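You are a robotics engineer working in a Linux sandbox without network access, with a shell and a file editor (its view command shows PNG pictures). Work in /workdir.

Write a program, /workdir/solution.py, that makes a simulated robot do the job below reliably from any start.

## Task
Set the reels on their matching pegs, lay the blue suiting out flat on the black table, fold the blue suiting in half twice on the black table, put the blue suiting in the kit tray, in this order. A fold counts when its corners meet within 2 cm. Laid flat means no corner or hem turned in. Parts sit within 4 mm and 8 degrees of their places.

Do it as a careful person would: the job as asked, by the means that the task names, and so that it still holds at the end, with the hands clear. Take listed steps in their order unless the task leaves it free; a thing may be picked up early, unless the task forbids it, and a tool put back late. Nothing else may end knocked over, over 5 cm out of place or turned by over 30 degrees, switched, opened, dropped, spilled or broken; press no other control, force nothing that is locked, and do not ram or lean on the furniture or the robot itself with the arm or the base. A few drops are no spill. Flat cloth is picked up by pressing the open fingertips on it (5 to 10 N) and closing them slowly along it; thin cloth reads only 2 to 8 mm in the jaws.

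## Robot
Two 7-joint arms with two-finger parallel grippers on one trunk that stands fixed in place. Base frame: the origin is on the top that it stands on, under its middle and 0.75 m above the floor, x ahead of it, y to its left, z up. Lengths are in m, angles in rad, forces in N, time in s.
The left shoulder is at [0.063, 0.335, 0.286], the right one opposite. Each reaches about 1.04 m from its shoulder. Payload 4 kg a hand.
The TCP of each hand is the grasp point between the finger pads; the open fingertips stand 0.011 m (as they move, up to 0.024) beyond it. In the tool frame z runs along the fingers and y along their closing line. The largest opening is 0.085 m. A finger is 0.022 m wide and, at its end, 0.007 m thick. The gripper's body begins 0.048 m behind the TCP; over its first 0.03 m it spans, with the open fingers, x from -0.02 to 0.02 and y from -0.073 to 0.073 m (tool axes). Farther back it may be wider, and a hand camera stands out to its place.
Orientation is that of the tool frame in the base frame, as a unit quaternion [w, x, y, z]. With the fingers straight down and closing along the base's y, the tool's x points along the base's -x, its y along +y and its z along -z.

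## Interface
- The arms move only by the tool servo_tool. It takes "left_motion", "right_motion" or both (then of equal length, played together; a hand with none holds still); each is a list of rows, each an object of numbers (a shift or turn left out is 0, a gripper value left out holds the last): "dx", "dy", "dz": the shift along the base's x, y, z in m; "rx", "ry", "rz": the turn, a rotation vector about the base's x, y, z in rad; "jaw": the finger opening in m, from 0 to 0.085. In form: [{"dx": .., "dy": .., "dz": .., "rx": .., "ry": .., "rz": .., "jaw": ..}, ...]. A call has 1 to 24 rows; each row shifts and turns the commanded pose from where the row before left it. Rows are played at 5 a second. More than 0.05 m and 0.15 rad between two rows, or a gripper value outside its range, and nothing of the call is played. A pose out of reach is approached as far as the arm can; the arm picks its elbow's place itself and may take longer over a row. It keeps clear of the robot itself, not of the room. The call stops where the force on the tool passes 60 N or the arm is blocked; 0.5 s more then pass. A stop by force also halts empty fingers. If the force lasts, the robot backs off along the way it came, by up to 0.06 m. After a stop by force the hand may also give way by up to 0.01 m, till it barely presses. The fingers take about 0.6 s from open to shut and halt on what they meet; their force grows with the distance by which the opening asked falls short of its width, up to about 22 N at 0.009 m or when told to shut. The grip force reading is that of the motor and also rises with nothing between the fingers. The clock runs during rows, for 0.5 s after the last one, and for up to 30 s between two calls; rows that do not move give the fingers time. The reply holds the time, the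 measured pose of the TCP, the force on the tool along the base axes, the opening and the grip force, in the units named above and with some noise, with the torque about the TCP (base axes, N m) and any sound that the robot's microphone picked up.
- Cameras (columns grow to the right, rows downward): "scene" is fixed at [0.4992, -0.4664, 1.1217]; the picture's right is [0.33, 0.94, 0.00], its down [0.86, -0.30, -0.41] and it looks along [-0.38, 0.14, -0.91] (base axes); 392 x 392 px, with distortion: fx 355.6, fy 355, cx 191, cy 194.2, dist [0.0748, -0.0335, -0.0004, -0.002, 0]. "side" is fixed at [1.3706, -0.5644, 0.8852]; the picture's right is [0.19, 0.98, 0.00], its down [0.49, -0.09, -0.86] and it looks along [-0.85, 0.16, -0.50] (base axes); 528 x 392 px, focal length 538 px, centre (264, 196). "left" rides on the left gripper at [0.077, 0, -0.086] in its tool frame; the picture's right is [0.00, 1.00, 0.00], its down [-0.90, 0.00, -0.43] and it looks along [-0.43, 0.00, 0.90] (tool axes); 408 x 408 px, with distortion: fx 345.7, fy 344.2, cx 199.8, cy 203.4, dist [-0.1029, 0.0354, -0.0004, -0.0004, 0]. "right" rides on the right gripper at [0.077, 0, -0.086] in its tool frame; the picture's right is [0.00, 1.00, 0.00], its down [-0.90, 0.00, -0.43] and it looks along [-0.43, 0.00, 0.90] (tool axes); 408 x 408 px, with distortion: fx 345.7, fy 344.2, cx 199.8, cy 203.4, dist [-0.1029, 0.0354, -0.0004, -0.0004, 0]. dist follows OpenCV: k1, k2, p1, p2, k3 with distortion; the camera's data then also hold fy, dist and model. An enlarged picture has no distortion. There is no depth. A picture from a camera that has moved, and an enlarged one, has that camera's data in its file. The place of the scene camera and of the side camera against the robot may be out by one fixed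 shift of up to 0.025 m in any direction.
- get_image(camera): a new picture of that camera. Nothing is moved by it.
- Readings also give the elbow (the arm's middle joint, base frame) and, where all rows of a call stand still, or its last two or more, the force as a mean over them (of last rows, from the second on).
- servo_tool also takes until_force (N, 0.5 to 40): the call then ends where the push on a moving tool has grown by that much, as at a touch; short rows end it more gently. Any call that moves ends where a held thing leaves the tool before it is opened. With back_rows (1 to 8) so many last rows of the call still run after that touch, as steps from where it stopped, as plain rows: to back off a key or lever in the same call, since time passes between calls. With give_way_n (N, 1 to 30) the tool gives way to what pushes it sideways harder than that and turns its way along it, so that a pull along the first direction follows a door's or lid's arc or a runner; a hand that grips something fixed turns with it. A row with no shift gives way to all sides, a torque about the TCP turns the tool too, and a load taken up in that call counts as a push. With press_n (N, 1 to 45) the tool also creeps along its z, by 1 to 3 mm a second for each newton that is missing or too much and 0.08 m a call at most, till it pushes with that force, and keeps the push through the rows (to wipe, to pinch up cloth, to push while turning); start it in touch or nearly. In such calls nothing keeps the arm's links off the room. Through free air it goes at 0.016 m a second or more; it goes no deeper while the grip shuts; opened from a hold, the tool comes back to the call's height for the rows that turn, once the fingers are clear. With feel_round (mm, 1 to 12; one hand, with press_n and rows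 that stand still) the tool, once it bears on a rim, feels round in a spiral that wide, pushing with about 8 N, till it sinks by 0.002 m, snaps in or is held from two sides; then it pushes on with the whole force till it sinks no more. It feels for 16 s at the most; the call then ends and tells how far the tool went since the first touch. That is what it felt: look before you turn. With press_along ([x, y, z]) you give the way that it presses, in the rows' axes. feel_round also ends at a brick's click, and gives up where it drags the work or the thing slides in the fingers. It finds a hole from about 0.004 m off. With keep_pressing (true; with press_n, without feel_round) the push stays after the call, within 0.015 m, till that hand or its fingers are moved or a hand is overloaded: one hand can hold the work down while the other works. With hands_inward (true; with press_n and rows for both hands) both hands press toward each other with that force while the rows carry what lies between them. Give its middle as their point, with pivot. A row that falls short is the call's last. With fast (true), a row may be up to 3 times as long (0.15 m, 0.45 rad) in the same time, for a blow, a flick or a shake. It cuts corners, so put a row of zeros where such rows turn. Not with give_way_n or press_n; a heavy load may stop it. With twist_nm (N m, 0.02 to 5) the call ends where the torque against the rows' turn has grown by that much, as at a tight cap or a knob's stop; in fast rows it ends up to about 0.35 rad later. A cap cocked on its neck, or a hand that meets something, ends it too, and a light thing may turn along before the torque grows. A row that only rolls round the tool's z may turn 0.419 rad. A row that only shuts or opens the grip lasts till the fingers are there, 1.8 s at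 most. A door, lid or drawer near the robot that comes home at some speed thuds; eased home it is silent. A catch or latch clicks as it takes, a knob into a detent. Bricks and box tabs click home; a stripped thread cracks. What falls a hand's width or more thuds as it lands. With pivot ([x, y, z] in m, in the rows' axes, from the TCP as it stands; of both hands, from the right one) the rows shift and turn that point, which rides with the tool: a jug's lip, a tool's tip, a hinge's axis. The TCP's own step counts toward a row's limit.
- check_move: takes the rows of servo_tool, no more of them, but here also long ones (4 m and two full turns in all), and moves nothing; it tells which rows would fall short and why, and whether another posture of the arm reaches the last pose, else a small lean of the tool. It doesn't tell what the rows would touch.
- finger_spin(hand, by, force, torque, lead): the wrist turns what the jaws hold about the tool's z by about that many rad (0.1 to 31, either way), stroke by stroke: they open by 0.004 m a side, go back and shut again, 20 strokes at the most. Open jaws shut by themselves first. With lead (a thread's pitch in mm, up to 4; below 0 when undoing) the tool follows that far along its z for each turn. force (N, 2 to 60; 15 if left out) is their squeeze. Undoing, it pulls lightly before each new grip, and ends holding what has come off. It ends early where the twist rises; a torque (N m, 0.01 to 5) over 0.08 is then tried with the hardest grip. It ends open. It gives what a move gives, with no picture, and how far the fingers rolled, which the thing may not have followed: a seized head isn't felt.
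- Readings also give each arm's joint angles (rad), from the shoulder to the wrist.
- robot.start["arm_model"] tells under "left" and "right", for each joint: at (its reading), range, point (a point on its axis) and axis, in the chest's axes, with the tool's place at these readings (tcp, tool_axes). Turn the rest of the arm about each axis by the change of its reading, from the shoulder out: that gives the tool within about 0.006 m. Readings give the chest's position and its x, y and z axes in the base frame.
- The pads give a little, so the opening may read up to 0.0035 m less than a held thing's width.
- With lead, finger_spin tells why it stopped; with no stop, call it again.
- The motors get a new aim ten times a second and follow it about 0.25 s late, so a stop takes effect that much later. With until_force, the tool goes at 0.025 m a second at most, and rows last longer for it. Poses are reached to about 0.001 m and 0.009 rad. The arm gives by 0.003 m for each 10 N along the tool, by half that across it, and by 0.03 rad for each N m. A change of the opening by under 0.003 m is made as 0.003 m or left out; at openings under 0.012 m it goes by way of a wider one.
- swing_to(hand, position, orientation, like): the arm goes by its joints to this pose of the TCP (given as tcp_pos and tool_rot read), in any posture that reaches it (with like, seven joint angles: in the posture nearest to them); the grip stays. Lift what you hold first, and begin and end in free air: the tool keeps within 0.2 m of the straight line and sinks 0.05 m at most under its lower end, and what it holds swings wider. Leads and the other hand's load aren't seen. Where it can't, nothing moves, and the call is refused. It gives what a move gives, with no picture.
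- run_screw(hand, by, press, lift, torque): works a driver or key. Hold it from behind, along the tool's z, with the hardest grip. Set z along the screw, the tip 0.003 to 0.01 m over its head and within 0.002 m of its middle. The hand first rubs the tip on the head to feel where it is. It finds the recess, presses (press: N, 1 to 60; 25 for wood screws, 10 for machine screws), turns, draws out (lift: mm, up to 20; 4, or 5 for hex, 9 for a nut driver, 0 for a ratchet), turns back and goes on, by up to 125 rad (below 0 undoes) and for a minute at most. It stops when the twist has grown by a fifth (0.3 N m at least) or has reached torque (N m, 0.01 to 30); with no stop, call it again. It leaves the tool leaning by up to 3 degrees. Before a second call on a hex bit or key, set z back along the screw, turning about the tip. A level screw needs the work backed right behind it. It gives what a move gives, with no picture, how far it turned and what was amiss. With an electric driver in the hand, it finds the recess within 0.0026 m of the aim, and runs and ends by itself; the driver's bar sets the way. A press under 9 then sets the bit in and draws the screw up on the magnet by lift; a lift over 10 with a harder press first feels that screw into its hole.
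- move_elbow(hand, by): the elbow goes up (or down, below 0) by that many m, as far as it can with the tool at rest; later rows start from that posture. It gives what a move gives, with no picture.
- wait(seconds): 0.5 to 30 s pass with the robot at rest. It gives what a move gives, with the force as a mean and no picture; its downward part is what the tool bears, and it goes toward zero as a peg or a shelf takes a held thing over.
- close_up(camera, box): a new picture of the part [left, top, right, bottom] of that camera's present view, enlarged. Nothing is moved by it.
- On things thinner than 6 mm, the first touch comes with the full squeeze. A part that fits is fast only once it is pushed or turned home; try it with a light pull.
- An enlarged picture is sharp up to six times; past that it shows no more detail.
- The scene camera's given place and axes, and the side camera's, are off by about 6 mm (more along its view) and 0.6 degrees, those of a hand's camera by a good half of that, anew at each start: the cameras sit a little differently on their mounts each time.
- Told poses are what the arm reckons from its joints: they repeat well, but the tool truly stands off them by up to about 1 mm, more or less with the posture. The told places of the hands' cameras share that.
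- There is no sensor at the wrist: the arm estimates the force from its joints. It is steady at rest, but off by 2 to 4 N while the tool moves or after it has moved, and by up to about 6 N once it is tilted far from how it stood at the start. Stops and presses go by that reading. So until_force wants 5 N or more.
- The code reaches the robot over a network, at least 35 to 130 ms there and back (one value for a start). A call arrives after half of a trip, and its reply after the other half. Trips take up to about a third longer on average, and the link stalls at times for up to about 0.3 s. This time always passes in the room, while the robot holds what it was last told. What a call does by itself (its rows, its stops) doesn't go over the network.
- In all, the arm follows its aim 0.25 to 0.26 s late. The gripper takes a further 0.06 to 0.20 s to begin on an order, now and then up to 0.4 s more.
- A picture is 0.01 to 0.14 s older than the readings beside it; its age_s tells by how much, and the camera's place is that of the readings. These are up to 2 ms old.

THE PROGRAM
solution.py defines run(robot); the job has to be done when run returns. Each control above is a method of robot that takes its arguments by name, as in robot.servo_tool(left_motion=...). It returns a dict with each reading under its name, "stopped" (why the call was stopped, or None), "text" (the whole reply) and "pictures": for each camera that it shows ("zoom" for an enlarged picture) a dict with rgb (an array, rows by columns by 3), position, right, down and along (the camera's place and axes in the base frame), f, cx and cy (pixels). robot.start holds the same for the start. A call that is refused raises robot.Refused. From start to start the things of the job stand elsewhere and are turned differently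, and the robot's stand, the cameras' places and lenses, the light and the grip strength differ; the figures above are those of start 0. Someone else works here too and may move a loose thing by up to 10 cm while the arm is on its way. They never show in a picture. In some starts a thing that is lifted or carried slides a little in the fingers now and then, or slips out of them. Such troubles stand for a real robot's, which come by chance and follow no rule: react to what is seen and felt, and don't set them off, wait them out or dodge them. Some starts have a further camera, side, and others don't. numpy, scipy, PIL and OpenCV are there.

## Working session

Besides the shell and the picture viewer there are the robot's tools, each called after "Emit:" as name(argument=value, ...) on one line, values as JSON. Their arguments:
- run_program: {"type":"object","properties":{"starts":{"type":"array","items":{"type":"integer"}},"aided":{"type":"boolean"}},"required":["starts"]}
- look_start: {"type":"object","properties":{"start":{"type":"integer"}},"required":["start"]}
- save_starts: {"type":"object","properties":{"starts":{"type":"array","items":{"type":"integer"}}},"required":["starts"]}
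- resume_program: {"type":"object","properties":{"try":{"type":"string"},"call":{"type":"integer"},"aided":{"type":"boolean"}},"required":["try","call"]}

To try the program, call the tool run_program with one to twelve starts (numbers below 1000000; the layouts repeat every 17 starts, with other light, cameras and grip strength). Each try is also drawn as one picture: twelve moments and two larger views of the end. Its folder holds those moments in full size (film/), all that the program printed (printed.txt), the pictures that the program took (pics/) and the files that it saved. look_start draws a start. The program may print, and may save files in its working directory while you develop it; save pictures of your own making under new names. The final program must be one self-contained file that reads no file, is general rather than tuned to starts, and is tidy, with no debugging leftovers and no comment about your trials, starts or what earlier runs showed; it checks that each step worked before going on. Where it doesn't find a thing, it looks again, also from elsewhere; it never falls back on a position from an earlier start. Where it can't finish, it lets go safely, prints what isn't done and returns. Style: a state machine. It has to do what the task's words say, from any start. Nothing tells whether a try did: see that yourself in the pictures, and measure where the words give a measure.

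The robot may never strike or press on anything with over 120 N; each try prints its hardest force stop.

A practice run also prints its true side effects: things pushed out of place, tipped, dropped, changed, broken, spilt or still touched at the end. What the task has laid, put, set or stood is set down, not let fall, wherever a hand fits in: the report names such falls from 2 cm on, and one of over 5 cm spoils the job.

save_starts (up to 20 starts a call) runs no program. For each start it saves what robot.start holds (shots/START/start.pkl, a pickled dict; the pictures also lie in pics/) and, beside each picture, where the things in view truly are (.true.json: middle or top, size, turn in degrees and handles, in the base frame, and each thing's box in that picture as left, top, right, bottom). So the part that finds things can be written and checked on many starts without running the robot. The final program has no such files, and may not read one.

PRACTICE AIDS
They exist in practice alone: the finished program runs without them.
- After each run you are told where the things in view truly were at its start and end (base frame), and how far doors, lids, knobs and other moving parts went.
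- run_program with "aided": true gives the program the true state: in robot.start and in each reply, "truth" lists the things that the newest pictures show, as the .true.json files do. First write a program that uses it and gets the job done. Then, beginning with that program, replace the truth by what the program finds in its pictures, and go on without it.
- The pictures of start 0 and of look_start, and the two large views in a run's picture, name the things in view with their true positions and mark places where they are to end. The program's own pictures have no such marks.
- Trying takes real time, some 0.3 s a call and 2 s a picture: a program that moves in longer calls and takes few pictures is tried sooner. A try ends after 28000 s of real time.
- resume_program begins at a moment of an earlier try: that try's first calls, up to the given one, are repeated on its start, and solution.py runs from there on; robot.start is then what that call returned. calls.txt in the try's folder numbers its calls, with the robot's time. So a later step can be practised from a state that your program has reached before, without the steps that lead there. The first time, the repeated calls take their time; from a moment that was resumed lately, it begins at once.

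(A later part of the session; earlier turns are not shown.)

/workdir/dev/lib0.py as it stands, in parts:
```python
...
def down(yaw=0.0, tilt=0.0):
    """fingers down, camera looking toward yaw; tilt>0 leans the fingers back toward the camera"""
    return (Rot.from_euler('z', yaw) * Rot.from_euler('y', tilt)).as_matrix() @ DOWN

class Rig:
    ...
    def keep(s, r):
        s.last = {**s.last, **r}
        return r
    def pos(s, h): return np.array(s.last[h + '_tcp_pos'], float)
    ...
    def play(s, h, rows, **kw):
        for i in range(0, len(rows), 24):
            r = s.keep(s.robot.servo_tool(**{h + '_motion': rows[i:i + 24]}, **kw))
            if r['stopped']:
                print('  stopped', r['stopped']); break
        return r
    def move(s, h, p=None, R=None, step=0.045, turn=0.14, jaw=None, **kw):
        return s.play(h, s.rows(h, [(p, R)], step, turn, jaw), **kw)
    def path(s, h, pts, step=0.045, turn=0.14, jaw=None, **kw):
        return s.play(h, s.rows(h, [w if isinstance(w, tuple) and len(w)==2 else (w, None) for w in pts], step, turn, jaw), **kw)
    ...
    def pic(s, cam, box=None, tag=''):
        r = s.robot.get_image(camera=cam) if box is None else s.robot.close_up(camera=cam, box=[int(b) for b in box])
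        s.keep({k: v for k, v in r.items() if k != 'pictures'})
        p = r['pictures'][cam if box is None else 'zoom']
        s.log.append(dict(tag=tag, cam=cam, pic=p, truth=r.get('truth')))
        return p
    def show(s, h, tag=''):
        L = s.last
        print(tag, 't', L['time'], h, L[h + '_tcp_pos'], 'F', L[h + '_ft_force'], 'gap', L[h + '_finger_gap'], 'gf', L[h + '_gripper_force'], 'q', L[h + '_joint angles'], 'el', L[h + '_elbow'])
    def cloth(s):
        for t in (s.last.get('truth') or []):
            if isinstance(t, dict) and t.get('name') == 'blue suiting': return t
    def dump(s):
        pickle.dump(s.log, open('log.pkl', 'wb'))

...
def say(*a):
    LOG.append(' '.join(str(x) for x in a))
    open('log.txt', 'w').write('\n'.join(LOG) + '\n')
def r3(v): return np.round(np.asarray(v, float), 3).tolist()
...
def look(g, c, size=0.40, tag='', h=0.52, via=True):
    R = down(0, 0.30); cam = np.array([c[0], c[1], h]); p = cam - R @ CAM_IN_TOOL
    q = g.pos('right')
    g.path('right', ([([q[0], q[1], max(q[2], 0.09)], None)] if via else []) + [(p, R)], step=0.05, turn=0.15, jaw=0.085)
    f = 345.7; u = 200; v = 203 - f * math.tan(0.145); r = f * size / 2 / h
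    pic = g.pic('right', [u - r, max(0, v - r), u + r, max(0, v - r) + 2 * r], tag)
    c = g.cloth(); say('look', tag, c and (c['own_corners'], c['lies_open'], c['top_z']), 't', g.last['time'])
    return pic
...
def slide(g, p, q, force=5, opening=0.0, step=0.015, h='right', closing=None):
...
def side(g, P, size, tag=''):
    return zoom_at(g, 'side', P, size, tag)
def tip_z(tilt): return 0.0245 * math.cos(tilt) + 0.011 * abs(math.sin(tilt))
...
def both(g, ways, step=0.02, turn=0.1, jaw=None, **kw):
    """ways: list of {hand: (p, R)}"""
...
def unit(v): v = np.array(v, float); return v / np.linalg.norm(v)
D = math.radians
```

View /workdir/view/a.png

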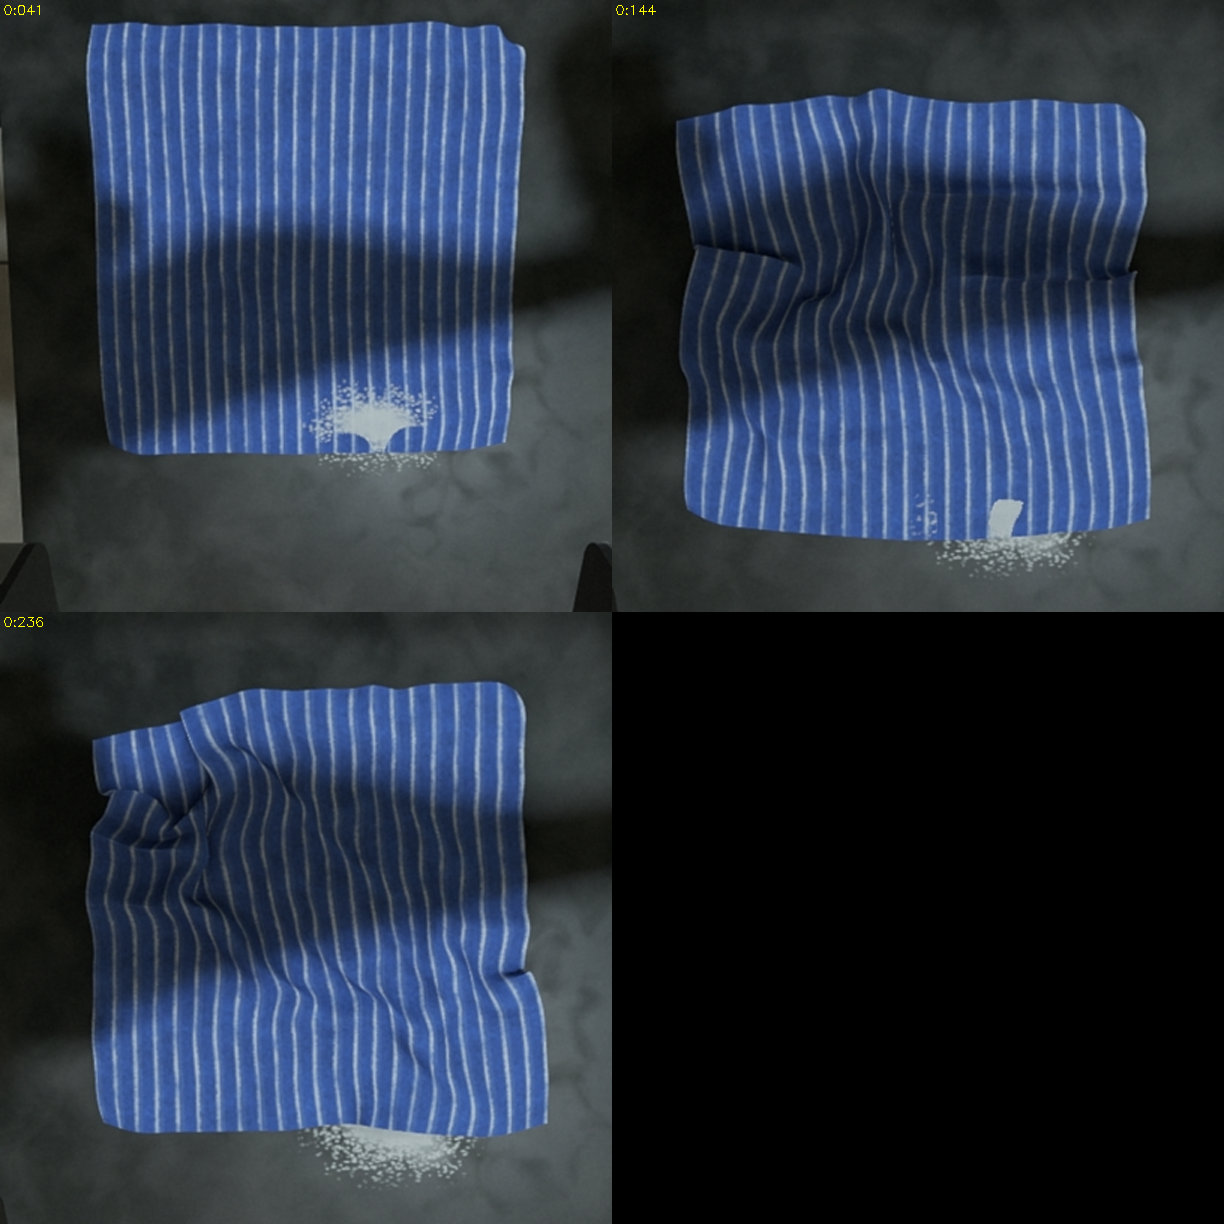

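```bash
cd /workdir; ls; ls dev; cat dev/lib0.py
```

```text
dev
pics
runs
shots
solution.py
start0
view
e1.py
e2.py
e3.py
e4.py
e5.py
e6.py
e7.py
e8.py
e9.py
lib0.py
mont.py
vr.py
vz.py
import math, time, json, pickle
import numpy as np, cv2
from scipy.spatial.transform import Rotation as Rot

def quat_to_mat(q):
    return Rot.from_quat([q[1], q[2], q[3], q[0]]).as_matrix()
def mat_to_quat(R):
    x, y, z, w = Rot.from_matrix(R).as_quat()
    return [float(w), float(x), float(y), float(z)]
DOWN = np.diag([-1.0, 1.0, -1.0])
def down(yaw=0.0, tilt=0.0):
    """fingers down, camera looking toward yaw; tilt>0 leans the fingers back toward the camera"""
    return (Rot.from_euler('z', yaw) * Rot.from_euler('y', tilt)).as_matrix() @ DOWN

class Rig:
    def __init__(s, robot):
        s.robot = robot; s.last = robot.start; s.log = []; s.n = 0
    def keep(s, r):
        s.last = {**s.last, **r}
        return r
    def pos(s, h): return np.array(s.last[h + '_tcp_pos'], float)
    def rot(s, h): return quat_to_mat(s.last[h + '_tool_rot'])
    def rows(s, h, way, step=0.045, turn=0.14, jaw=None):
        p, R = s.pos(h), s.rot(h); out = []
        for w in way:
            q = p if w[0] is None else np.array(w[0], float)
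            Q = R if w[1] is None else w[1]
            v = Rot.from_matrix(Q @ R.T).as_rotvec()
            n = max(1, math.ceil(np.linalg.norm(q - p) / step), math.ceil(np.linalg.norm(v) / turn))
            for i in range(n):
                row = dict(zip(('dx', 'dy', 'dz', 'rx', 'ry', 'rz'), map(float, [*((q - p) / n), *(v / n)])))
                if jaw is not None: row['jaw'] = float(jaw)
                out.append(row)
            p, R = q, Q
        return out
    def play(s, h, rows, **kw):
        for i in range(0, len(rows), 24):
            r = s.keep(s.robot.servo_tool(**{h + '_motion': rows[i:i + 24]}, **kw))
            if r['stopped']:
                print('  stopped', r['stopped']); break
        return r
    def move(s, h, p=None, R=None, step=0.045, turn=0.14, jaw=None, **kw):
        return s.play(h, s.rows(h, [(p, R)], step, turn, jaw), **kw)
    def path(s, h, pts, step=0.045, turn=0.14, jaw=None, **kw):
        return s.play(h, s.rows(h, [w if isinstance(w, tuple) and len(w)==2 else (w, None) for w in pts], step, turn, jaw), **kw)
    def jaw(s, h, j):
        return s.play(h, [{'jaw': float(j)}])
    def pic(s, cam, box=None, tag=''):
        r = s.robot.get_image(camera=cam) if box is None else s.robot.close_up(camera=cam, box=[int(b) for b in box])
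        s.keep({k: v for k, v in r.items() if k != 'pictures'})
        p = r['pictures'][cam if box is None else 'zoom']
        s.log.append(dict(tag=tag, cam=cam, pic=p, truth=r.get('truth')))
        return p
    def show(s, h, tag=''):
        L = s.last
        print(tag, 't', L['time'], h, L[h + '_tcp_pos'], 'F', L[h + '_ft_force'], 'gap', L[h + '_finger_gap'], 'gf', L[h + '_gripper_force'], 'q', L[h + '_joint angles'], 'el', L[h + '_elbow'])
    def cloth(s):
        for t in (s.last.get('truth') or []):
            if isinstance(t, dict) and t.get('name') == 'blue suiting': return t
    def dump(s):
        pickle.dump(s.log, open('log.pkl', 'wb'))

def project(pic, P):
    d = np.atleast_2d(np.asarray(P, float)) - pic['position']
    z = d @ pic['along']; x = d @ pic['right'] / z; y = d @ pic['down'] / z
    if pic.get('dist') is not None:
        k1, k2, p1, p2, k3 = pic['dist']; r2 = x * x + y * y
        k = 1 + r2 * (k1 + r2 * (k2 + r2 * k3))
        x, y = x * k + 2 * p1 * x * y + p2 * (r2 + 2 * x * x), y * k + p1 * (r2 + 2 * y * y) + 2 * p2 * x * y
    return np.stack([pic['f'] * x + pic['cx'], pic.get('fy', pic['f']) * y + pic['cy']], -1)

def zoom_at(g, cam, P, size, tag=''):
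    pic = g.robot.start['pictures'][cam] if cam in g.robot.start.get('pictures', {}) else g.cams[cam]
    u, v = project(pic, P)[0]
    r = 0.5 * size * pic['f'] / ((np.array(P) - pic['position']) @ pic['along'])
    H, W = pic['rgb'].shape[:2]
    r = min(r, H / 2 - 1)
    u = min(max(u, r), W - r); v = min(max(v, r), H - r)
    return g.pic(cam, [u - r, v - r, u + r, v + r], tag)

def pinch(g, h, xy, yaw, opening=0.04, force=7, n=6, z0=0.03):
    g.path(h, [([xy[0], xy[1], 0.09], down(yaw)), ([xy[0], xy[1], z0], None)], jaw=opening)
    r = g.play(h, [{'jaw': opening}] * 4, press_n=force); g.show(h, 'pressed')
    r = g.play(h, [{'jaw': float(j)} for j in np.linspace(opening, 0, n + 1)[1:]], press_n=force); g.show(h, 'closed')
    return r

def ortho(pic, x0, x1, y0, y1, res=0.001, z=0.0):
    xs = np.arange(x0, x1, res); ys = np.arange(y0, y1, res)
    X, Y = np.meshgrid(xs, ys, indexing='ij')
    P = np.stack([X, Y, np.full_like(X, z)], -1).reshape(-1, 3)
    uv = project(pic, P).reshape(*X.shape, 2).astype(np.float32)
    return cv2.remap(np.ascontiguousarray(pic['rgb']), uv[..., 0], uv[..., 1], cv2.INTER_LINEAR)

LOG = []
def say(*a):
    LOG.append(' '.join(str(x) for x in a))
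    open('log.txt', 'w').write('\n'.join(LOG) + '\n')
def r3(v): return np.round(np.asarray(v, float), 3).tolist()
def wrap(a): return (a + math.pi) % (2 * math.pi) - math.pi
CAM_IN_TOOL = np.array([0.077, 0, -0.086])
def look(g, c, size=0.40, tag='', h=0.52, via=True):
    R = down(0, 0.30); cam = np.array([c[0], c[1], h]); p = cam - R @ CAM_IN_TOOL
    q = g.pos('right')
    g.path('right', ([([q[0], q[1], max(q[2], 0.09)], None)] if via else []) + [(p, R)], step=0.05, turn=0.15, jaw=0.085)
    f = 345.7; u = 200; v = 203 - f * math.tan(0.145); r = f * size / 2 / h
    pic = g.pic('right', [u - r, max(0, v - r), u + r, max(0, v - r) + 2 * r], tag)
    c = g.cloth(); say('look', tag, c and (c['own_corners'], c['lies_open'], c['top_z']), 't', g.last['time'])
    return pic
def near_yaw(yaw, p):
    ref = 0.9
    return ref + (yaw - ref + math.pi / 2) % math.pi - math.pi / 2
def grab(g, xy, closing, opening=0.045, force=7, n=6, h='right'):
    yaw = near_yaw(closing - math.pi / 2, xy)
    g.path(h, [([xy[0], xy[1], 0.08], down(yaw)), ([xy[0], xy[1], 0.026], None)], jaw=opening, step=0.05, turn=0.15)
    g.play(h, [{'jaw': opening}] * 2, press_n=force); z1 = g.pos(h)[2]; f1 = g.last[h + '_ft_force'][2]
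    g.play(h, [{'jaw': float(j)} for j in np.linspace(opening, 0, n + 1)[1:]], press_n=force)
    say('grab', r3(xy), round(math.degrees(closing)), 'z', z1, f1, g.pos(h)[2], g.last[h + '_ft_force'][2], 'gap', g.last[h + '_finger_gap'], 't', g.last['time'])
    return g.last[h + '_finger_gap']
KEYS = {4082: 0, 4495: 17, 4168: 34, 4192: 51, 4813: 68, 3703: 85, 4004: 102, 4897: 119, 3772: 136, 4106: 2, 3706: 19, 4638: 4, 3931: 21, 3634: 9, 4341: 26}
def which(robot): return KEYS.get(int(round(robot.start['right_tcp_pos'][0] * 1e4)))
def fit_square(C, L, centre=None):
    best = None
    for s in (1, -1):
        U = np.array([[-1, -1], [1, -1], [1, 1], [-1, 1]]) * [1, s] * L / 2
        u = U[:, 0] + 1j * U[:, 1]; c = C[:, 0] + 1j * C[:, 1]; m = c.mean()
        k = ((c - m) * u.conj()).sum()
        if best is None or abs(k) > best[0]:
            t = u * k / abs(k) + (m if centre is None else centre[0] + 1j * centre[1]); best = (abs(k), np.stack([t.real, t.imag], 1))
    return best[1]
def slide(g, p, q, force=5, opening=0.0, step=0.015, h='right', closing=None):
    p = np.array(p); q = np.array(q); d = q - p
    yaw = near_yaw((math.atan2(d[1], d[0]) + math.pi / 2 if closing is None else closing) - math.pi / 2, p)
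    g.path(h, [([*p, 0.08], down(yaw)), ([*p, 0.027], None)], jaw=opening, step=0.05, turn=0.15)
    t0 = g.last['time']
    g.play(h, [{'jaw': opening}] * 1, press_n=force); z1 = g.pos(h)[2]; f1 = g.last[h + '_ft_force']; t1 = g.last['time']
    n = max(2, math.ceil(np.linalg.norm(d) / step))
    g.play(h, [{'dx': float(d[0] / n), 'dy': float(d[1] / n)}] * n, press_n=force)
    say('slide', r3(p), r3(q), 'z', z1, f1, r3(g.pos(h)), g.last[h + '_ft_force'], 'dt', round(t1 - t0, 1), round(g.last['time'] - t1, 1))
def side(g, P, size, tag=''):
    return zoom_at(g, 'side', P, size, tag)
def tip_z(tilt): return 0.0245 * math.cos(tilt) + 0.011 * abs(math.sin(tilt))
def grab2(g, h, xy, yaw, tilt, opening=0.04, force=7, n=6):
    R = down(yaw, tilt)
    g.path(h, [([xy[0], xy[1], 0.08], R), ([xy[0], xy[1], tip_z(tilt) + 0.001], None)], jaw=opening, step=0.05, turn=0.15)
    g.play(h, [{'jaw': opening}] * 2, press_n=force, press_along=[0, 0, -1]); p1 = g.pos(h); f1 = g.last[h + '_ft_force'][2]
    g.play(h, [{'jaw': float(j)} for j in np.linspace(opening, 0, n + 1)[1:]], press_n=force, press_along=[0, 0, -1])
    say('grab', h, r3(xy), 'at', r3(p1), f1, g.pos(h)[2], g.last[h + '_ft_force'][2], 'gap', g.last[h + '_finger_gap'], 'q', g.last[h + '_joint angles'], 't', g.last['time'])
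    return g.last[h + '_finger_gap']
def both(g, ways, step=0.02, turn=0.1, jaw=None, **kw):
    """ways: list of {hand: (p, R)}"""
    cur = {h: (g.pos(h), g.rot(h)) for h in ('left', 'right')}; rows = {'left': [], 'right': []}
    for w in ways:
        d = {}
        for h in cur:
            p, R = cur[h]; q, Q = w.get(h, (p, R)); q = np.array(q, float); Q = R if Q is None else Q
            d[h] = (q - p, Rot.from_matrix(Q @ R.T).as_rotvec()); cur[h] = (q, Q)
        n = max(1, *[math.ceil(np.linalg.norm(a) / step) for a, b in d.values()], *[math.ceil(np.linalg.norm(b) / turn) for a, b in d.values()])
        for h in cur:
            row = dict(zip(('dx', 'dy', 'dz', 'rx', 'ry', 'rz'), map(float, [*(d[h][0] / n), *(d[h][1] / n)])))
            if jaw is not None: row['jaw'] = jaw
            rows[h] += [row] * n
    for i in range(0, len(rows['left']), 24):
        r = g.keep(g.robot.servo_tool(left_motion=rows['left'][i:i + 24], right_motion=rows['right'][i:i + 24], **kw))
        if r['stopped']: say('STOPPED', r['stopped']); break
    say('both err', r3(g.pos('left') - cur['left'][0]), r3(g.pos('right') - cur['right'][0]), 'gaps', g.last['left_finger_gap'], g.last['right_finger_gap'], 'F', g.last['left_ft_force'], g.last['right_ft_force'])
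def unit(v): v = np.array(v, float); return v / np.linalg.norm(v)
D = math.radians
```

```bash
cd /workdir; cat dev/e8.py; cat dev/vz.py; cat dev/mont.py; ls runs; ls runs/011*; cat shots/0/pics/000_scene.true.json | head -c 5000
```

```text
def run(robot):
    g = Rig(robot); g.keep(robot.wait(seconds=0.5))
    g.cams={'side':g.pic('side')}
    slide(g,[0.205,-0.60],[0.33,-0.45])
    look(g,[0.2,-0.58],0.44,'moved')
    C=np.array(g.cloth()['own_corners'])[:,:2]; m=C.mean(0)
    P=[c+unit(m-c)*0.03 for c in C]
    grab2(g,'right',P[0],D(135),0)
    g.path('left',[([0.36,-0.30,0.22],down(D(45),D(30))),([0.16,-0.46,0.12],None)],jaw=0.04); g.show('left')
    grab2(g,'left',P[1],D(45),D(30))
    side(g,[0.2,-0.55,0.1],0.6); g.pic('scene')
    pts=[(0.1,0.06),(0.3,0.115),(0.5,0.135),(0.72,0.11),(0.9,0.06),(1,0.04)]
    W=[{'left':([*(P[1]+(P[2]-P[1])*s),z],down(D(45+90*s),D(30))),'right':([*(P[0]+(P[3]-P[0])*s),z],down(D(135-90*s),0))} for s,z in pts]
    for k in range(0,6,2):
        both(g,W[k:k+2],step=0.015)
        side(g,[0.2,-0.57,0.05],0.4); say(g.cloth()['own_corners'])
    g.keep(robot.servo_tool(left_motion=[{'jaw':0.04},{'dz':0.04},{'dz':0.04}],right_motion=[{'jaw':0.04},{'dz':0.04},{'dz':0.04}]))
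    g.move('left',[0.45,-0.15,0.25])
    look(g,[0.2,-0.58],0.44,'folded')
    side(g,[0.25,-0.57,0.05],0.4)
    g.dump()
import sys,glob,os
sys.path.insert(0,'/workdir/dev')
from mont import mont
if sys.argv[1]=='L': sys.argv[1]=sorted(os.listdir('/workdir/runs'))[-1][:3]
fs=[];lab=[];cols=int(sys.argv[2])
import numpy as np
for run in sorted(glob.glob('/workdir/runs/%s*'%sys.argv[1])):
    f=[f for f in sorted(glob.glob(run+'/pics/*.png')) if not os.path.basename(f).startswith('000')]
    if len(sys.argv)>4: f=eval('f[%s]'%sys.argv[4])
    lab+=[run.split('_')[-1][5:]+':'+os.path.basename(x)[:3] for x in f]; fs+=f
    while len(fs)%cols: fs.append(np.zeros((8,8,3),np.uint8)); lab.append('')
mont(fs,'/workdir/view/a.png',cols,float(sys.argv[3]),lab)
import sys,cv2,numpy as np
def mont(files,out,cols,scale=1.0,labels=None):
    ims=[cv2.imread(f) if isinstance(f,str) else f for f in files]
    ims=[cv2.resize(i,None,fx=scale,fy=scale,interpolation=cv2.INTER_CUBIC if scale>1 else cv2.INTER_AREA) if scale!=1 else i.copy() for i in ims]
    h=max(i.shape[0] for i in ims);w=max(i.shape[1] for i in ims)
    rows=(len(ims)+cols-1)//cols
    M=np.zeros((rows*h,cols*w,3),np.uint8)
    for k,i in enumerate(ims):
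        lab=labels[k] if labels else (files[k].split('/')[-1] if isinstance(files[k],str) else str(k))
        cv2.putText(i,str(lab),(3,14),0,0.45,(0,255,255),1)
        M[k//cols*h:k//cols*h+i.shape[0],k%cols*w:k%cols*w+i.shape[1]]=i
    cv2.imwrite(out,M)
if __name__=='__main__':
    mont(sys.argv[4:],sys.argv[1],int(sys.argv[2]),float(sys.argv[3]))
002_start2
003_start0
004_start0
005_start0
005_start1
005_start2
005_start3
006_start0
006_start2
006_start4
006_start9
008_start0
008_start17
008_start2
008_start4
008_start9
009_start0
010_start0
011_start0
012_start0
calls.txt
film
film.png
log.pkl
log.txt
pics
printed.txt
solution.py
{"time_s": 0.0, "things": [{"name": "kit tray", "centre": [0.19, -0.056, 0.02], "size": [0.23, 0.29, 0.04], "yaw": -4.0, "tilt": 0, "foot_top_z": [0.0, 0.04], "box": [217, 172, 323, 256]}, {"name": "cream thread reel", "centre": [0.235, -0.129, 0.031], "size": [0.035, 0.035, 0.052], "yaw": -4.0, "tilt": 0, "foot_top_z": [0.005, 0.057], "box": [248, 221, 261, 237]}, {"name": "teal thread reel", "centre": [0.131, -0.114, 0.031], "size": [0.035, 0.035, 0.052], "yaw": -4.0, "tilt": 0, "foot_top_z": [0.005, 0.057], "box": [240, 192, 253, 207]}, {"name": "orange thread reel", "centre": [0.149, -0.033, 0.031], "size": [0.035, 0.035, 0.052], "yaw": -4.0, "tilt": 0, "foot_top_z": [0.005, 0.057], "box": [263, 189, 277, 205]}, {"name": "purple thread reel", "centre": [0.246, -0.048, 0.031], "size": [0.035, 0.035, 0.052], "yaw": -4.0, "tilt": 0, "foot_top_z": [0.005, 0.057], "box": [272, 217, 286, 233]}, {"name": "blue suiting", "centre": [0.043, -0.79, 0.013], "corners": [[-0.051, -0.813, 0.018], [0.137, -0.892, 0.0], [0.11, -0.731, 0.016], [-0.028, -0.708, 0.0]], "top_z": 0.048, "own_corners": [[-0.052, -0.8, 0.0], [-0.028, -0.708, 0.0], [0.006, -0.696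, 0.003], [0.137, -0.892, 0.0]], "lies_open": 0.33, "box": [12, 213, 64, 280]}, {"name": "black table", "top": [-0.057, -0.129, 0.0], "size": [1.583, 0.855], "yaw": 90.0}, {"name": "kit tray", "top": [0.188, -0.086, 0.005], "size": [0.22, 0.219], "yaw": -4.0}]}
```

View /workdir/start0/pics/000_scene.png

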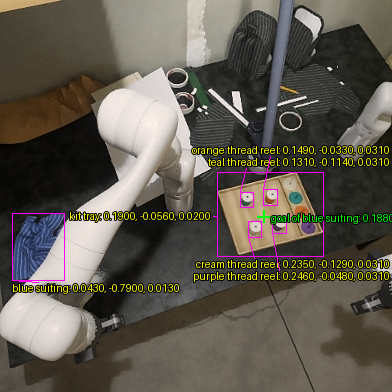

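```bash
cd /workdir; cat >> dev/lib0.py <<'EOF'
def pinch2(g, h, xy, yaw, tilt=0.0, opening=0.05, force=7, n=8, lift=0.012):
    R = down(yaw, tilt)
    g.path(h, [([xy[0], xy[1], 0.07], R), ([xy[0], xy[1], tip_z(tilt) - 0.003], None)], jaw=opening, step=0.05, turn=0.15)
    g.play(h, [{'jaw': opening}] * 4, press_n=force, press_along=[0, 0, -1]); p1 = g.pos(h); f1 = g.last[h + '_ft_force'][2]
    g.play(h, [{'jaw': float(j)} for j in np.linspace(opening, 0, n + 1)[1:]], press_n=force, press_along=[0, 0, -1])
    g0 = g.last[h + '_finger_gap']; z2 = g.pos(h)[2]
    if lift: g.play(h, [{'dz': lift / 2}] * 2)
    say('pinch', h, r3(xy), 'at', r3(p1), f1, z2, 'gap', g0, g.last[h + '_finger_gap'], 't', g.last['time'])
    return g.last[h + '_finger_gap']
def corners(g): return np.array(g.cloth()['own_corners'])
EOF
cat > dev/e10.py <<'EOF'
def run(robot):
    g = Rig(robot); g.keep(robot.wait(seconds=0.5))
    g.cams={'side':g.pic('side')}
    slide(g,[0.205,-0.60],[0.32,-0.45])
    look(g,[0.2,-0.58],0.44,'moved')
    C=corners(g)[:,:2]; m=C.mean(0)
    P=[c+unit(m-c)*0.034 for c in C]
    pinch2(g,'right',P[0],D(135),0,0.045)
    g.path('left',[([0.36,-0.30,0.22],down(D(45),D(30))),([0.16,-0.46,0.12],None)],jaw=0.045); g.show('left')
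    pinch2(g,'left',P[1],D(45),D(30),0.045)
    side(g,[0.2,-0.55,0.05],0.4)
    pts=[(0.1,0.06),(0.3,0.115),(0.5,0.135),(0.72,0.11),(0.9,0.06),(1,0.035)]
    W=[{'left':([*(P[1]+(P[2]-P[1])*s),z],down(D(45+90*s),D(30))),'right':([*(P[0]+(P[3]-P[0])*s),z],down(D(135-90*s),0))} for s,z in pts]
    for k in range(0,6,3):
        both(g,W[k:k+3],step=0.015)
        side(g,[0.2,-0.57,0.05],0.4); say(g.cloth()['own_corners'])
    g.keep(robot.servo_tool(left_motion=[{'jaw':0.04},{'dz':0.04},{'dz':0.04}],right_motion=[{'jaw':0.04},{'dz':0.04},{'dz':0.04}]))
    g.move('left',[0.45,-0.15,0.25])
    look(g,[0.2,-0.58],0.44,'folded')
    side(g,[0.25,-0.57,0.05],0.4)
    g.dump()
EOF
cat dev/lib0.py dev/e10.py > solution.py
```

```text
(no output)
```

Emit:
resume_program(try="runs/006_start0", call=30, aided=true)

```text
start 0: the program ran to its end; ended at 109 s after 26 calls; force stops 0; side effects: none; picture: runs/013_start0/film.png
truly, at the start (base frame, m): kit tray middle [0.19, -0.056, 0.02], turned -4.0 degrees; cream thread reel middle [0.235, -0.129, 0.031], turned -4.0 degrees; teal thread reel middle [0.131, -0.114, 0.031], turned -4.0 degrees; orange thread reel middle [0.149, -0.033, 0.031], turned -4.0 degrees; purple thread reel middle [0.246, -0.048, 0.031], turned -4.0 degrees; blue suiting middle [0.043, -0.79, 0.013], its own corners [[-0.052, -0.8, 0.0], [-0.028, -0.708, 0.0], [0.006, -0.696, 0.003], [0.137, -0.892, 0.0]], 33% lying open; black table top [-0.057, -0.129, 0.0], turned 90.0 degrees; kit tray top [0.188, -0.086, 0.005], turned -4.0 degrees
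truly, at the end (base frame, m): kit tray middle [0.19, -0.056, 0.02], turned -4.0 degrees; cream thread reel middle [0.235, -0.129, 0.031], turned -4.0 degrees; teal thread reel middle [0.131, -0.114, 0.031], turned -4.0 degrees; orange thread reel middle [0.149, -0.033, 0.031], turned -4.0 degrees; purple thread reel middle [0.246, -0.048, 0.031], turned -4.0 degrees; blue suiting middle [0.269, -0.536, 0.005], its own corners [[0.163, -0.626, 0.008], [0.306, -0.464, 0.002], [0.363, -0.405, 0.001], [0.313, -0.688, 0.0]], 47% lying open; black table top [-0.057, -0.129, 0.0], turned 90.0 degrees; kit tray top [0.188, -0.086, 0.005], turned -4.0 degrees
 t 89.0 left [0.1594, -0.4604, 0.1193] F [1.2, 1.4, -1.8] gap 0.0452 gf 0.0 q [1.23, 1.271, -0.253, 0.393, -0.225, 1.243, 1.127] el [0.1989, -0.0472, 0.4121]
```

```bash
cd /workdir; r=$(ls -d runs/* | tail -1); cat $r/log.txt; cat $r/calls.txt | tail -32 | cut -c1-100; python dev/vz.py L 3 1
```

```text
slide [0.205, -0.6] [0.32, -0.45] z 0.0265 [1.7, 0.1, 0.9] [0.319, -0.45, 0.025] [-0.6, -1.7, 6.2] dt 0.8 3.2
look moved ([[0.073, -0.733, 0.0], [0.07, -0.459, 0.0], [0.342, -0.43, 0.001], [0.355, -0.715, 0.0]], 0.97, 0.009) t 76.7
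pinch right [0.096, -0.708] at [0.096, -0.709, 0.023] 6.8 0.0252 gap 0.0016 0.0016 t 85.5
pinch left [0.095, -0.482] at [0.096, -0.483, 0.026] 6.2 0.0275 gap 0.002 0.002 t 96.4
STOPPED stopped in row 12 (right hand): the held thing left the tool; the commanded pose is now the measured one
both err [-0.002, -0.0, 0.001] [-0.001, 0.0, -0.0] gaps 0.002 0.0 F [-0.3, 0.4, -1.8] [0.2, 0.5, 0.3]
[[0.158, -0.683, 0.001], [0.192, -0.478, 0.088], [0.346, -0.411, 0.001], [0.312, -0.694, 0.0]]
both err [-0.0, -0.0, 0.001] [0.0, 0.0, -0.0] gaps 0.002 0.0 F [1.4, 0.8, -3.3] [0.4, 1.0, 0.7]
[[0.166, -0.627, 0.014], [0.304, -0.47, 0.007], [0.363, -0.405, 0.001], [0.313, -0.688, 0.0]]
look folded ([[0.163, -0.626, 0.008], [0.306, -0.464, 0.002], [0.363, -0.405, 0.001], [0.313, -0.688, 0.0]], 0.47, 0.04) t 109.1
25 54.0 s servo_tool
26 61.0 s servo_tool
27 62.8 s servo_tool
28 64.1 s servo_tool
29 66.5 s servo_tool
30 66.5 s close_up
31 67.6 s wait
32 67.7 s get_image
33 70.2 s servo_tool
34 71.0 s servo_tool
35 74.2 s servo_tool
36 76.7 s servo_tool
37 76.8 s close_up
38 80.8 s servo_tool
39 82.1 s servo_tool
40 84.5 s servo_tool
41 85.5 s servo_tool
42 89.0 s servo_tool
43 90.3 s servo_tool
44 91.7 s servo_tool
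45 95.4 s servo_tool
46 96.4 s servo_tool
47 96.5 s close_up
48 99.4 s servo_tool
49 99.5 s close_up
50 102.4 s servo_tool
51 102.5 s close_up
52 104.1 s servo_tool
53 106.4 s servo_tool
54 109.1 s servo_tool
55 109.1 s close_up
56 109.2 s close_up
```

View /workdir/view/a.png

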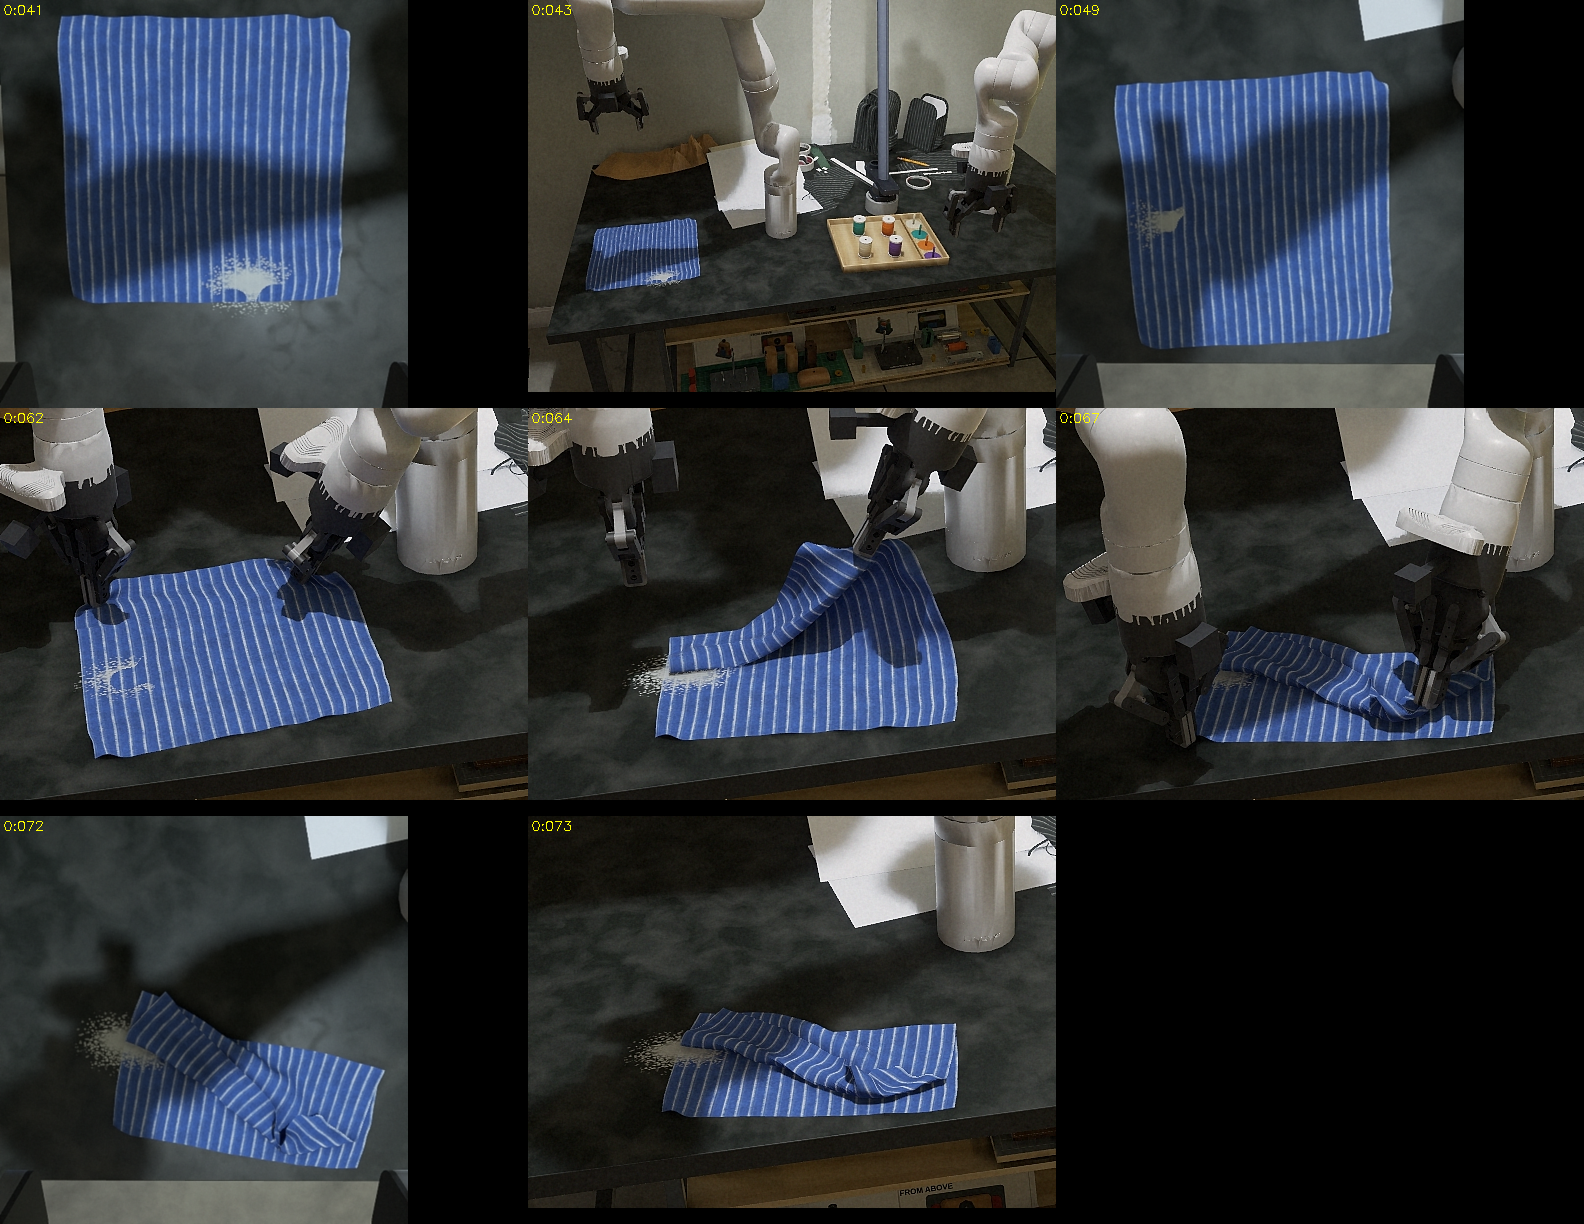

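```bash
cd /workdir; cat > dev/e11.py <<'EOF'
def run(robot):
    g = Rig(robot); g.keep(robot.wait(seconds=0.5))
    g.cams={'side':g.pic('side')}
    C=corners(g)[:,:2]; m=C.mean(0)
    ex=unit(C[3]+C[2]-C[0]-C[1]); ey=np.array([-ex[1],ex[0]]); a=math.atan2(ex[1],ex[0])
    w=0.04
    PR=C[0]+ex*(0.004+w/2)+ey*0.014
    PL=C[1]+unit(m-C[1])*0.030
    pinch2(g,'right',PR,a+D(90),0,w)
    g.path('left',[([0.36,-0.30,0.22],down(D(45),D(30))),([0.16,-0.46,0.12],None)],jaw=w)
    pinch2(g,'left',PL,D(45),D(30),w)
    side(g,[0.1,-0.6,0.03],0.35)
    ML=C[1]+unit(m-C[1])*0.048; TL=C[2]+unit(m-C[2])*0.048
    MR=C[0]+ex*(0.004+w)+ey*0.02; TR=C[3]-ex*(0.004+w)+ey*0.02
    pts=[(0.1,0.06),(0.3,0.10),(0.5,0.115),(0.72,0.10),(0.9,0.06),(1,0.033)]
    W=[{'left':([*(ML+(TL-ML)*s),z],down(D(45+90*s),D(30))),'right':([*(MR+(TR-MR)*s),z],None)} for s,z in pts]
    for k in range(0,6,3):
        both(g,W[k:k+3],step=0.015)
        side(g,[0.25,-0.57,0.05],0.35); say(g.cloth()['own_corners'])
    g.keep(robot.servo_tool(left_motion=[{'jaw':0.04},{'dz':0.04},{'dz':0.04}],right_motion=[{'jaw':0.04},{'dz':0.04},{'dz':0.04}]))
    g.move('left',[0.45,-0.15,0.25])
    look(g,[0.25,-0.58],0.36,'folded')
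    side(g,[0.28,-0.57,0.02],0.35)
    g.dump()
EOF
cat dev/lib0.py dev/e11.py > solution.py
cat > dev/last.sh <<'EOF'
#!/bin/bash
# usage: last.sh cols scale slice
r=$(ls -d /workdir/runs/* | tail -1); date; echo $r; cat $r/log.txt; python /workdir/dev/vz.py L ${1:-3} ${2:-1} ${3:-:}
EOF
chmod +x dev/last.sh
```

```text
(no output)
```

Emit:
resume_program(try="runs/013_start0", call=37, aided=true)

```text
start 0: the program ran to its end; ended at 117 s after 21 calls; force stops 0; side effects: none; picture: runs/014_start0/film.png
truly, at the start (base frame, m): kit tray middle [0.19, -0.056, 0.02], turned -4.0 degrees; cream thread reel middle [0.235, -0.129, 0.031], turned -4.0 degrees; teal thread reel middle [0.131, -0.114, 0.031], turned -4.0 degrees; orange thread reel middle [0.149, -0.033, 0.031], turned -4.0 degrees; purple thread reel middle [0.246, -0.048, 0.031], turned -4.0 degrees; blue suiting middle [0.043, -0.79, 0.013], its own corners [[-0.052, -0.8, 0.0], [-0.028, -0.708, 0.0], [0.006, -0.696, 0.003], [0.137, -0.892, 0.0]], 33% lying open; black table top [-0.057, -0.129, 0.0], turned 90.0 degrees; kit tray top [0.188, -0.086, 0.005], turned -4.0 degrees
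truly, at the end (base frame, m): kit tray middle [0.19, -0.056, 0.02], turned -4.0 degrees; cream thread reel middle [0.235, -0.129, 0.031], turned -4.0 degrees; teal thread reel middle [0.131, -0.114, 0.031], turned -4.0 degrees; orange thread reel middle [0.149, -0.033, 0.031], turned -4.0 degrees; purple thread reel middle [0.246, -0.048, 0.031], turned -4.0 degrees; blue suiting middle [0.278, -0.567, 0.002], its own corners [[0.302, -0.711, 0.004], [0.286, -0.491, 0.002], [0.349, -0.431, 0.001], [0.326, -0.718, 0.0]], 46% lying open; black table top [-0.057, -0.129, 0.0], turned 90.0 degrees; kit tray top [0.188, -0.086, 0.005], turned -4.0 degrees
```

```bash
cd /workdir; dev/last.sh 3 1 -5:; tail -22 runs/014*/calls.txt | tr '\n' ';'
```

```text
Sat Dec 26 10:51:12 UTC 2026
/workdir/runs/014_start0
pinch right [0.096, -0.717] at [0.097, -0.718, 0.024] 6.8 0.0252 gap 0.002 0.002 t 87.2
pinch left [0.092, -0.479] at [0.092, -0.48, 0.025] 6.7 0.0267 gap 0.002 0.002 t 102.2
both err [-0.0, 0.0, 0.003] [-0.0, -0.001, 0.001] gaps 0.002 0.002 F [1.1, 1.1, -3.3] [0.0, 0.0, -0.4]
[[0.21, -0.718, 0.078], [0.205, -0.479, 0.073], [0.344, -0.431, 0.001], [0.326, -0.715, 0.0]]
both err [-0.0, -0.001, -0.001] [0.0, 0.0, 0.0] gaps 0.002 0.002 F [0.8, -2.1, -3.3] [0.6, 0.8, 1.4]
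[[0.298, -0.713, 0.007], [0.289, -0.486, 0.002], [0.349, -0.431, 0.001], [0.324, -0.714, 0.0]]
look folded ([[0.302, -0.711, 0.004], [0.286, -0.491, 0.002], [0.349, -0.431, 0.001], [0.326, -0.718, 0.0]], 0.46, 0.017) t 116.5
37 76.8 s close_up;38 77.9 s wait;39 77.9 s get_image;40 81.1 s servo_tool;41 82.5 s servo_tool;42 86.2 s servo_tool;43 87.2 s servo_tool;44 90.8 s servo_tool;45 91.9 s servo_tool;46 93.3 s servo_tool;47 101.3 s servo_tool;48 102.2 s servo_tool;49 102.3 s close_up;50 105.3 s servo_tool;51 105.3 s close_up;52 108.1 s servo_tool;53 108.2 s close_up;54 110.0 s servo_tool;55 112.4 s servo_tool;56 116.5 s servo_tool;57 116.6 s close_up;58 116.6 s close_up;
```

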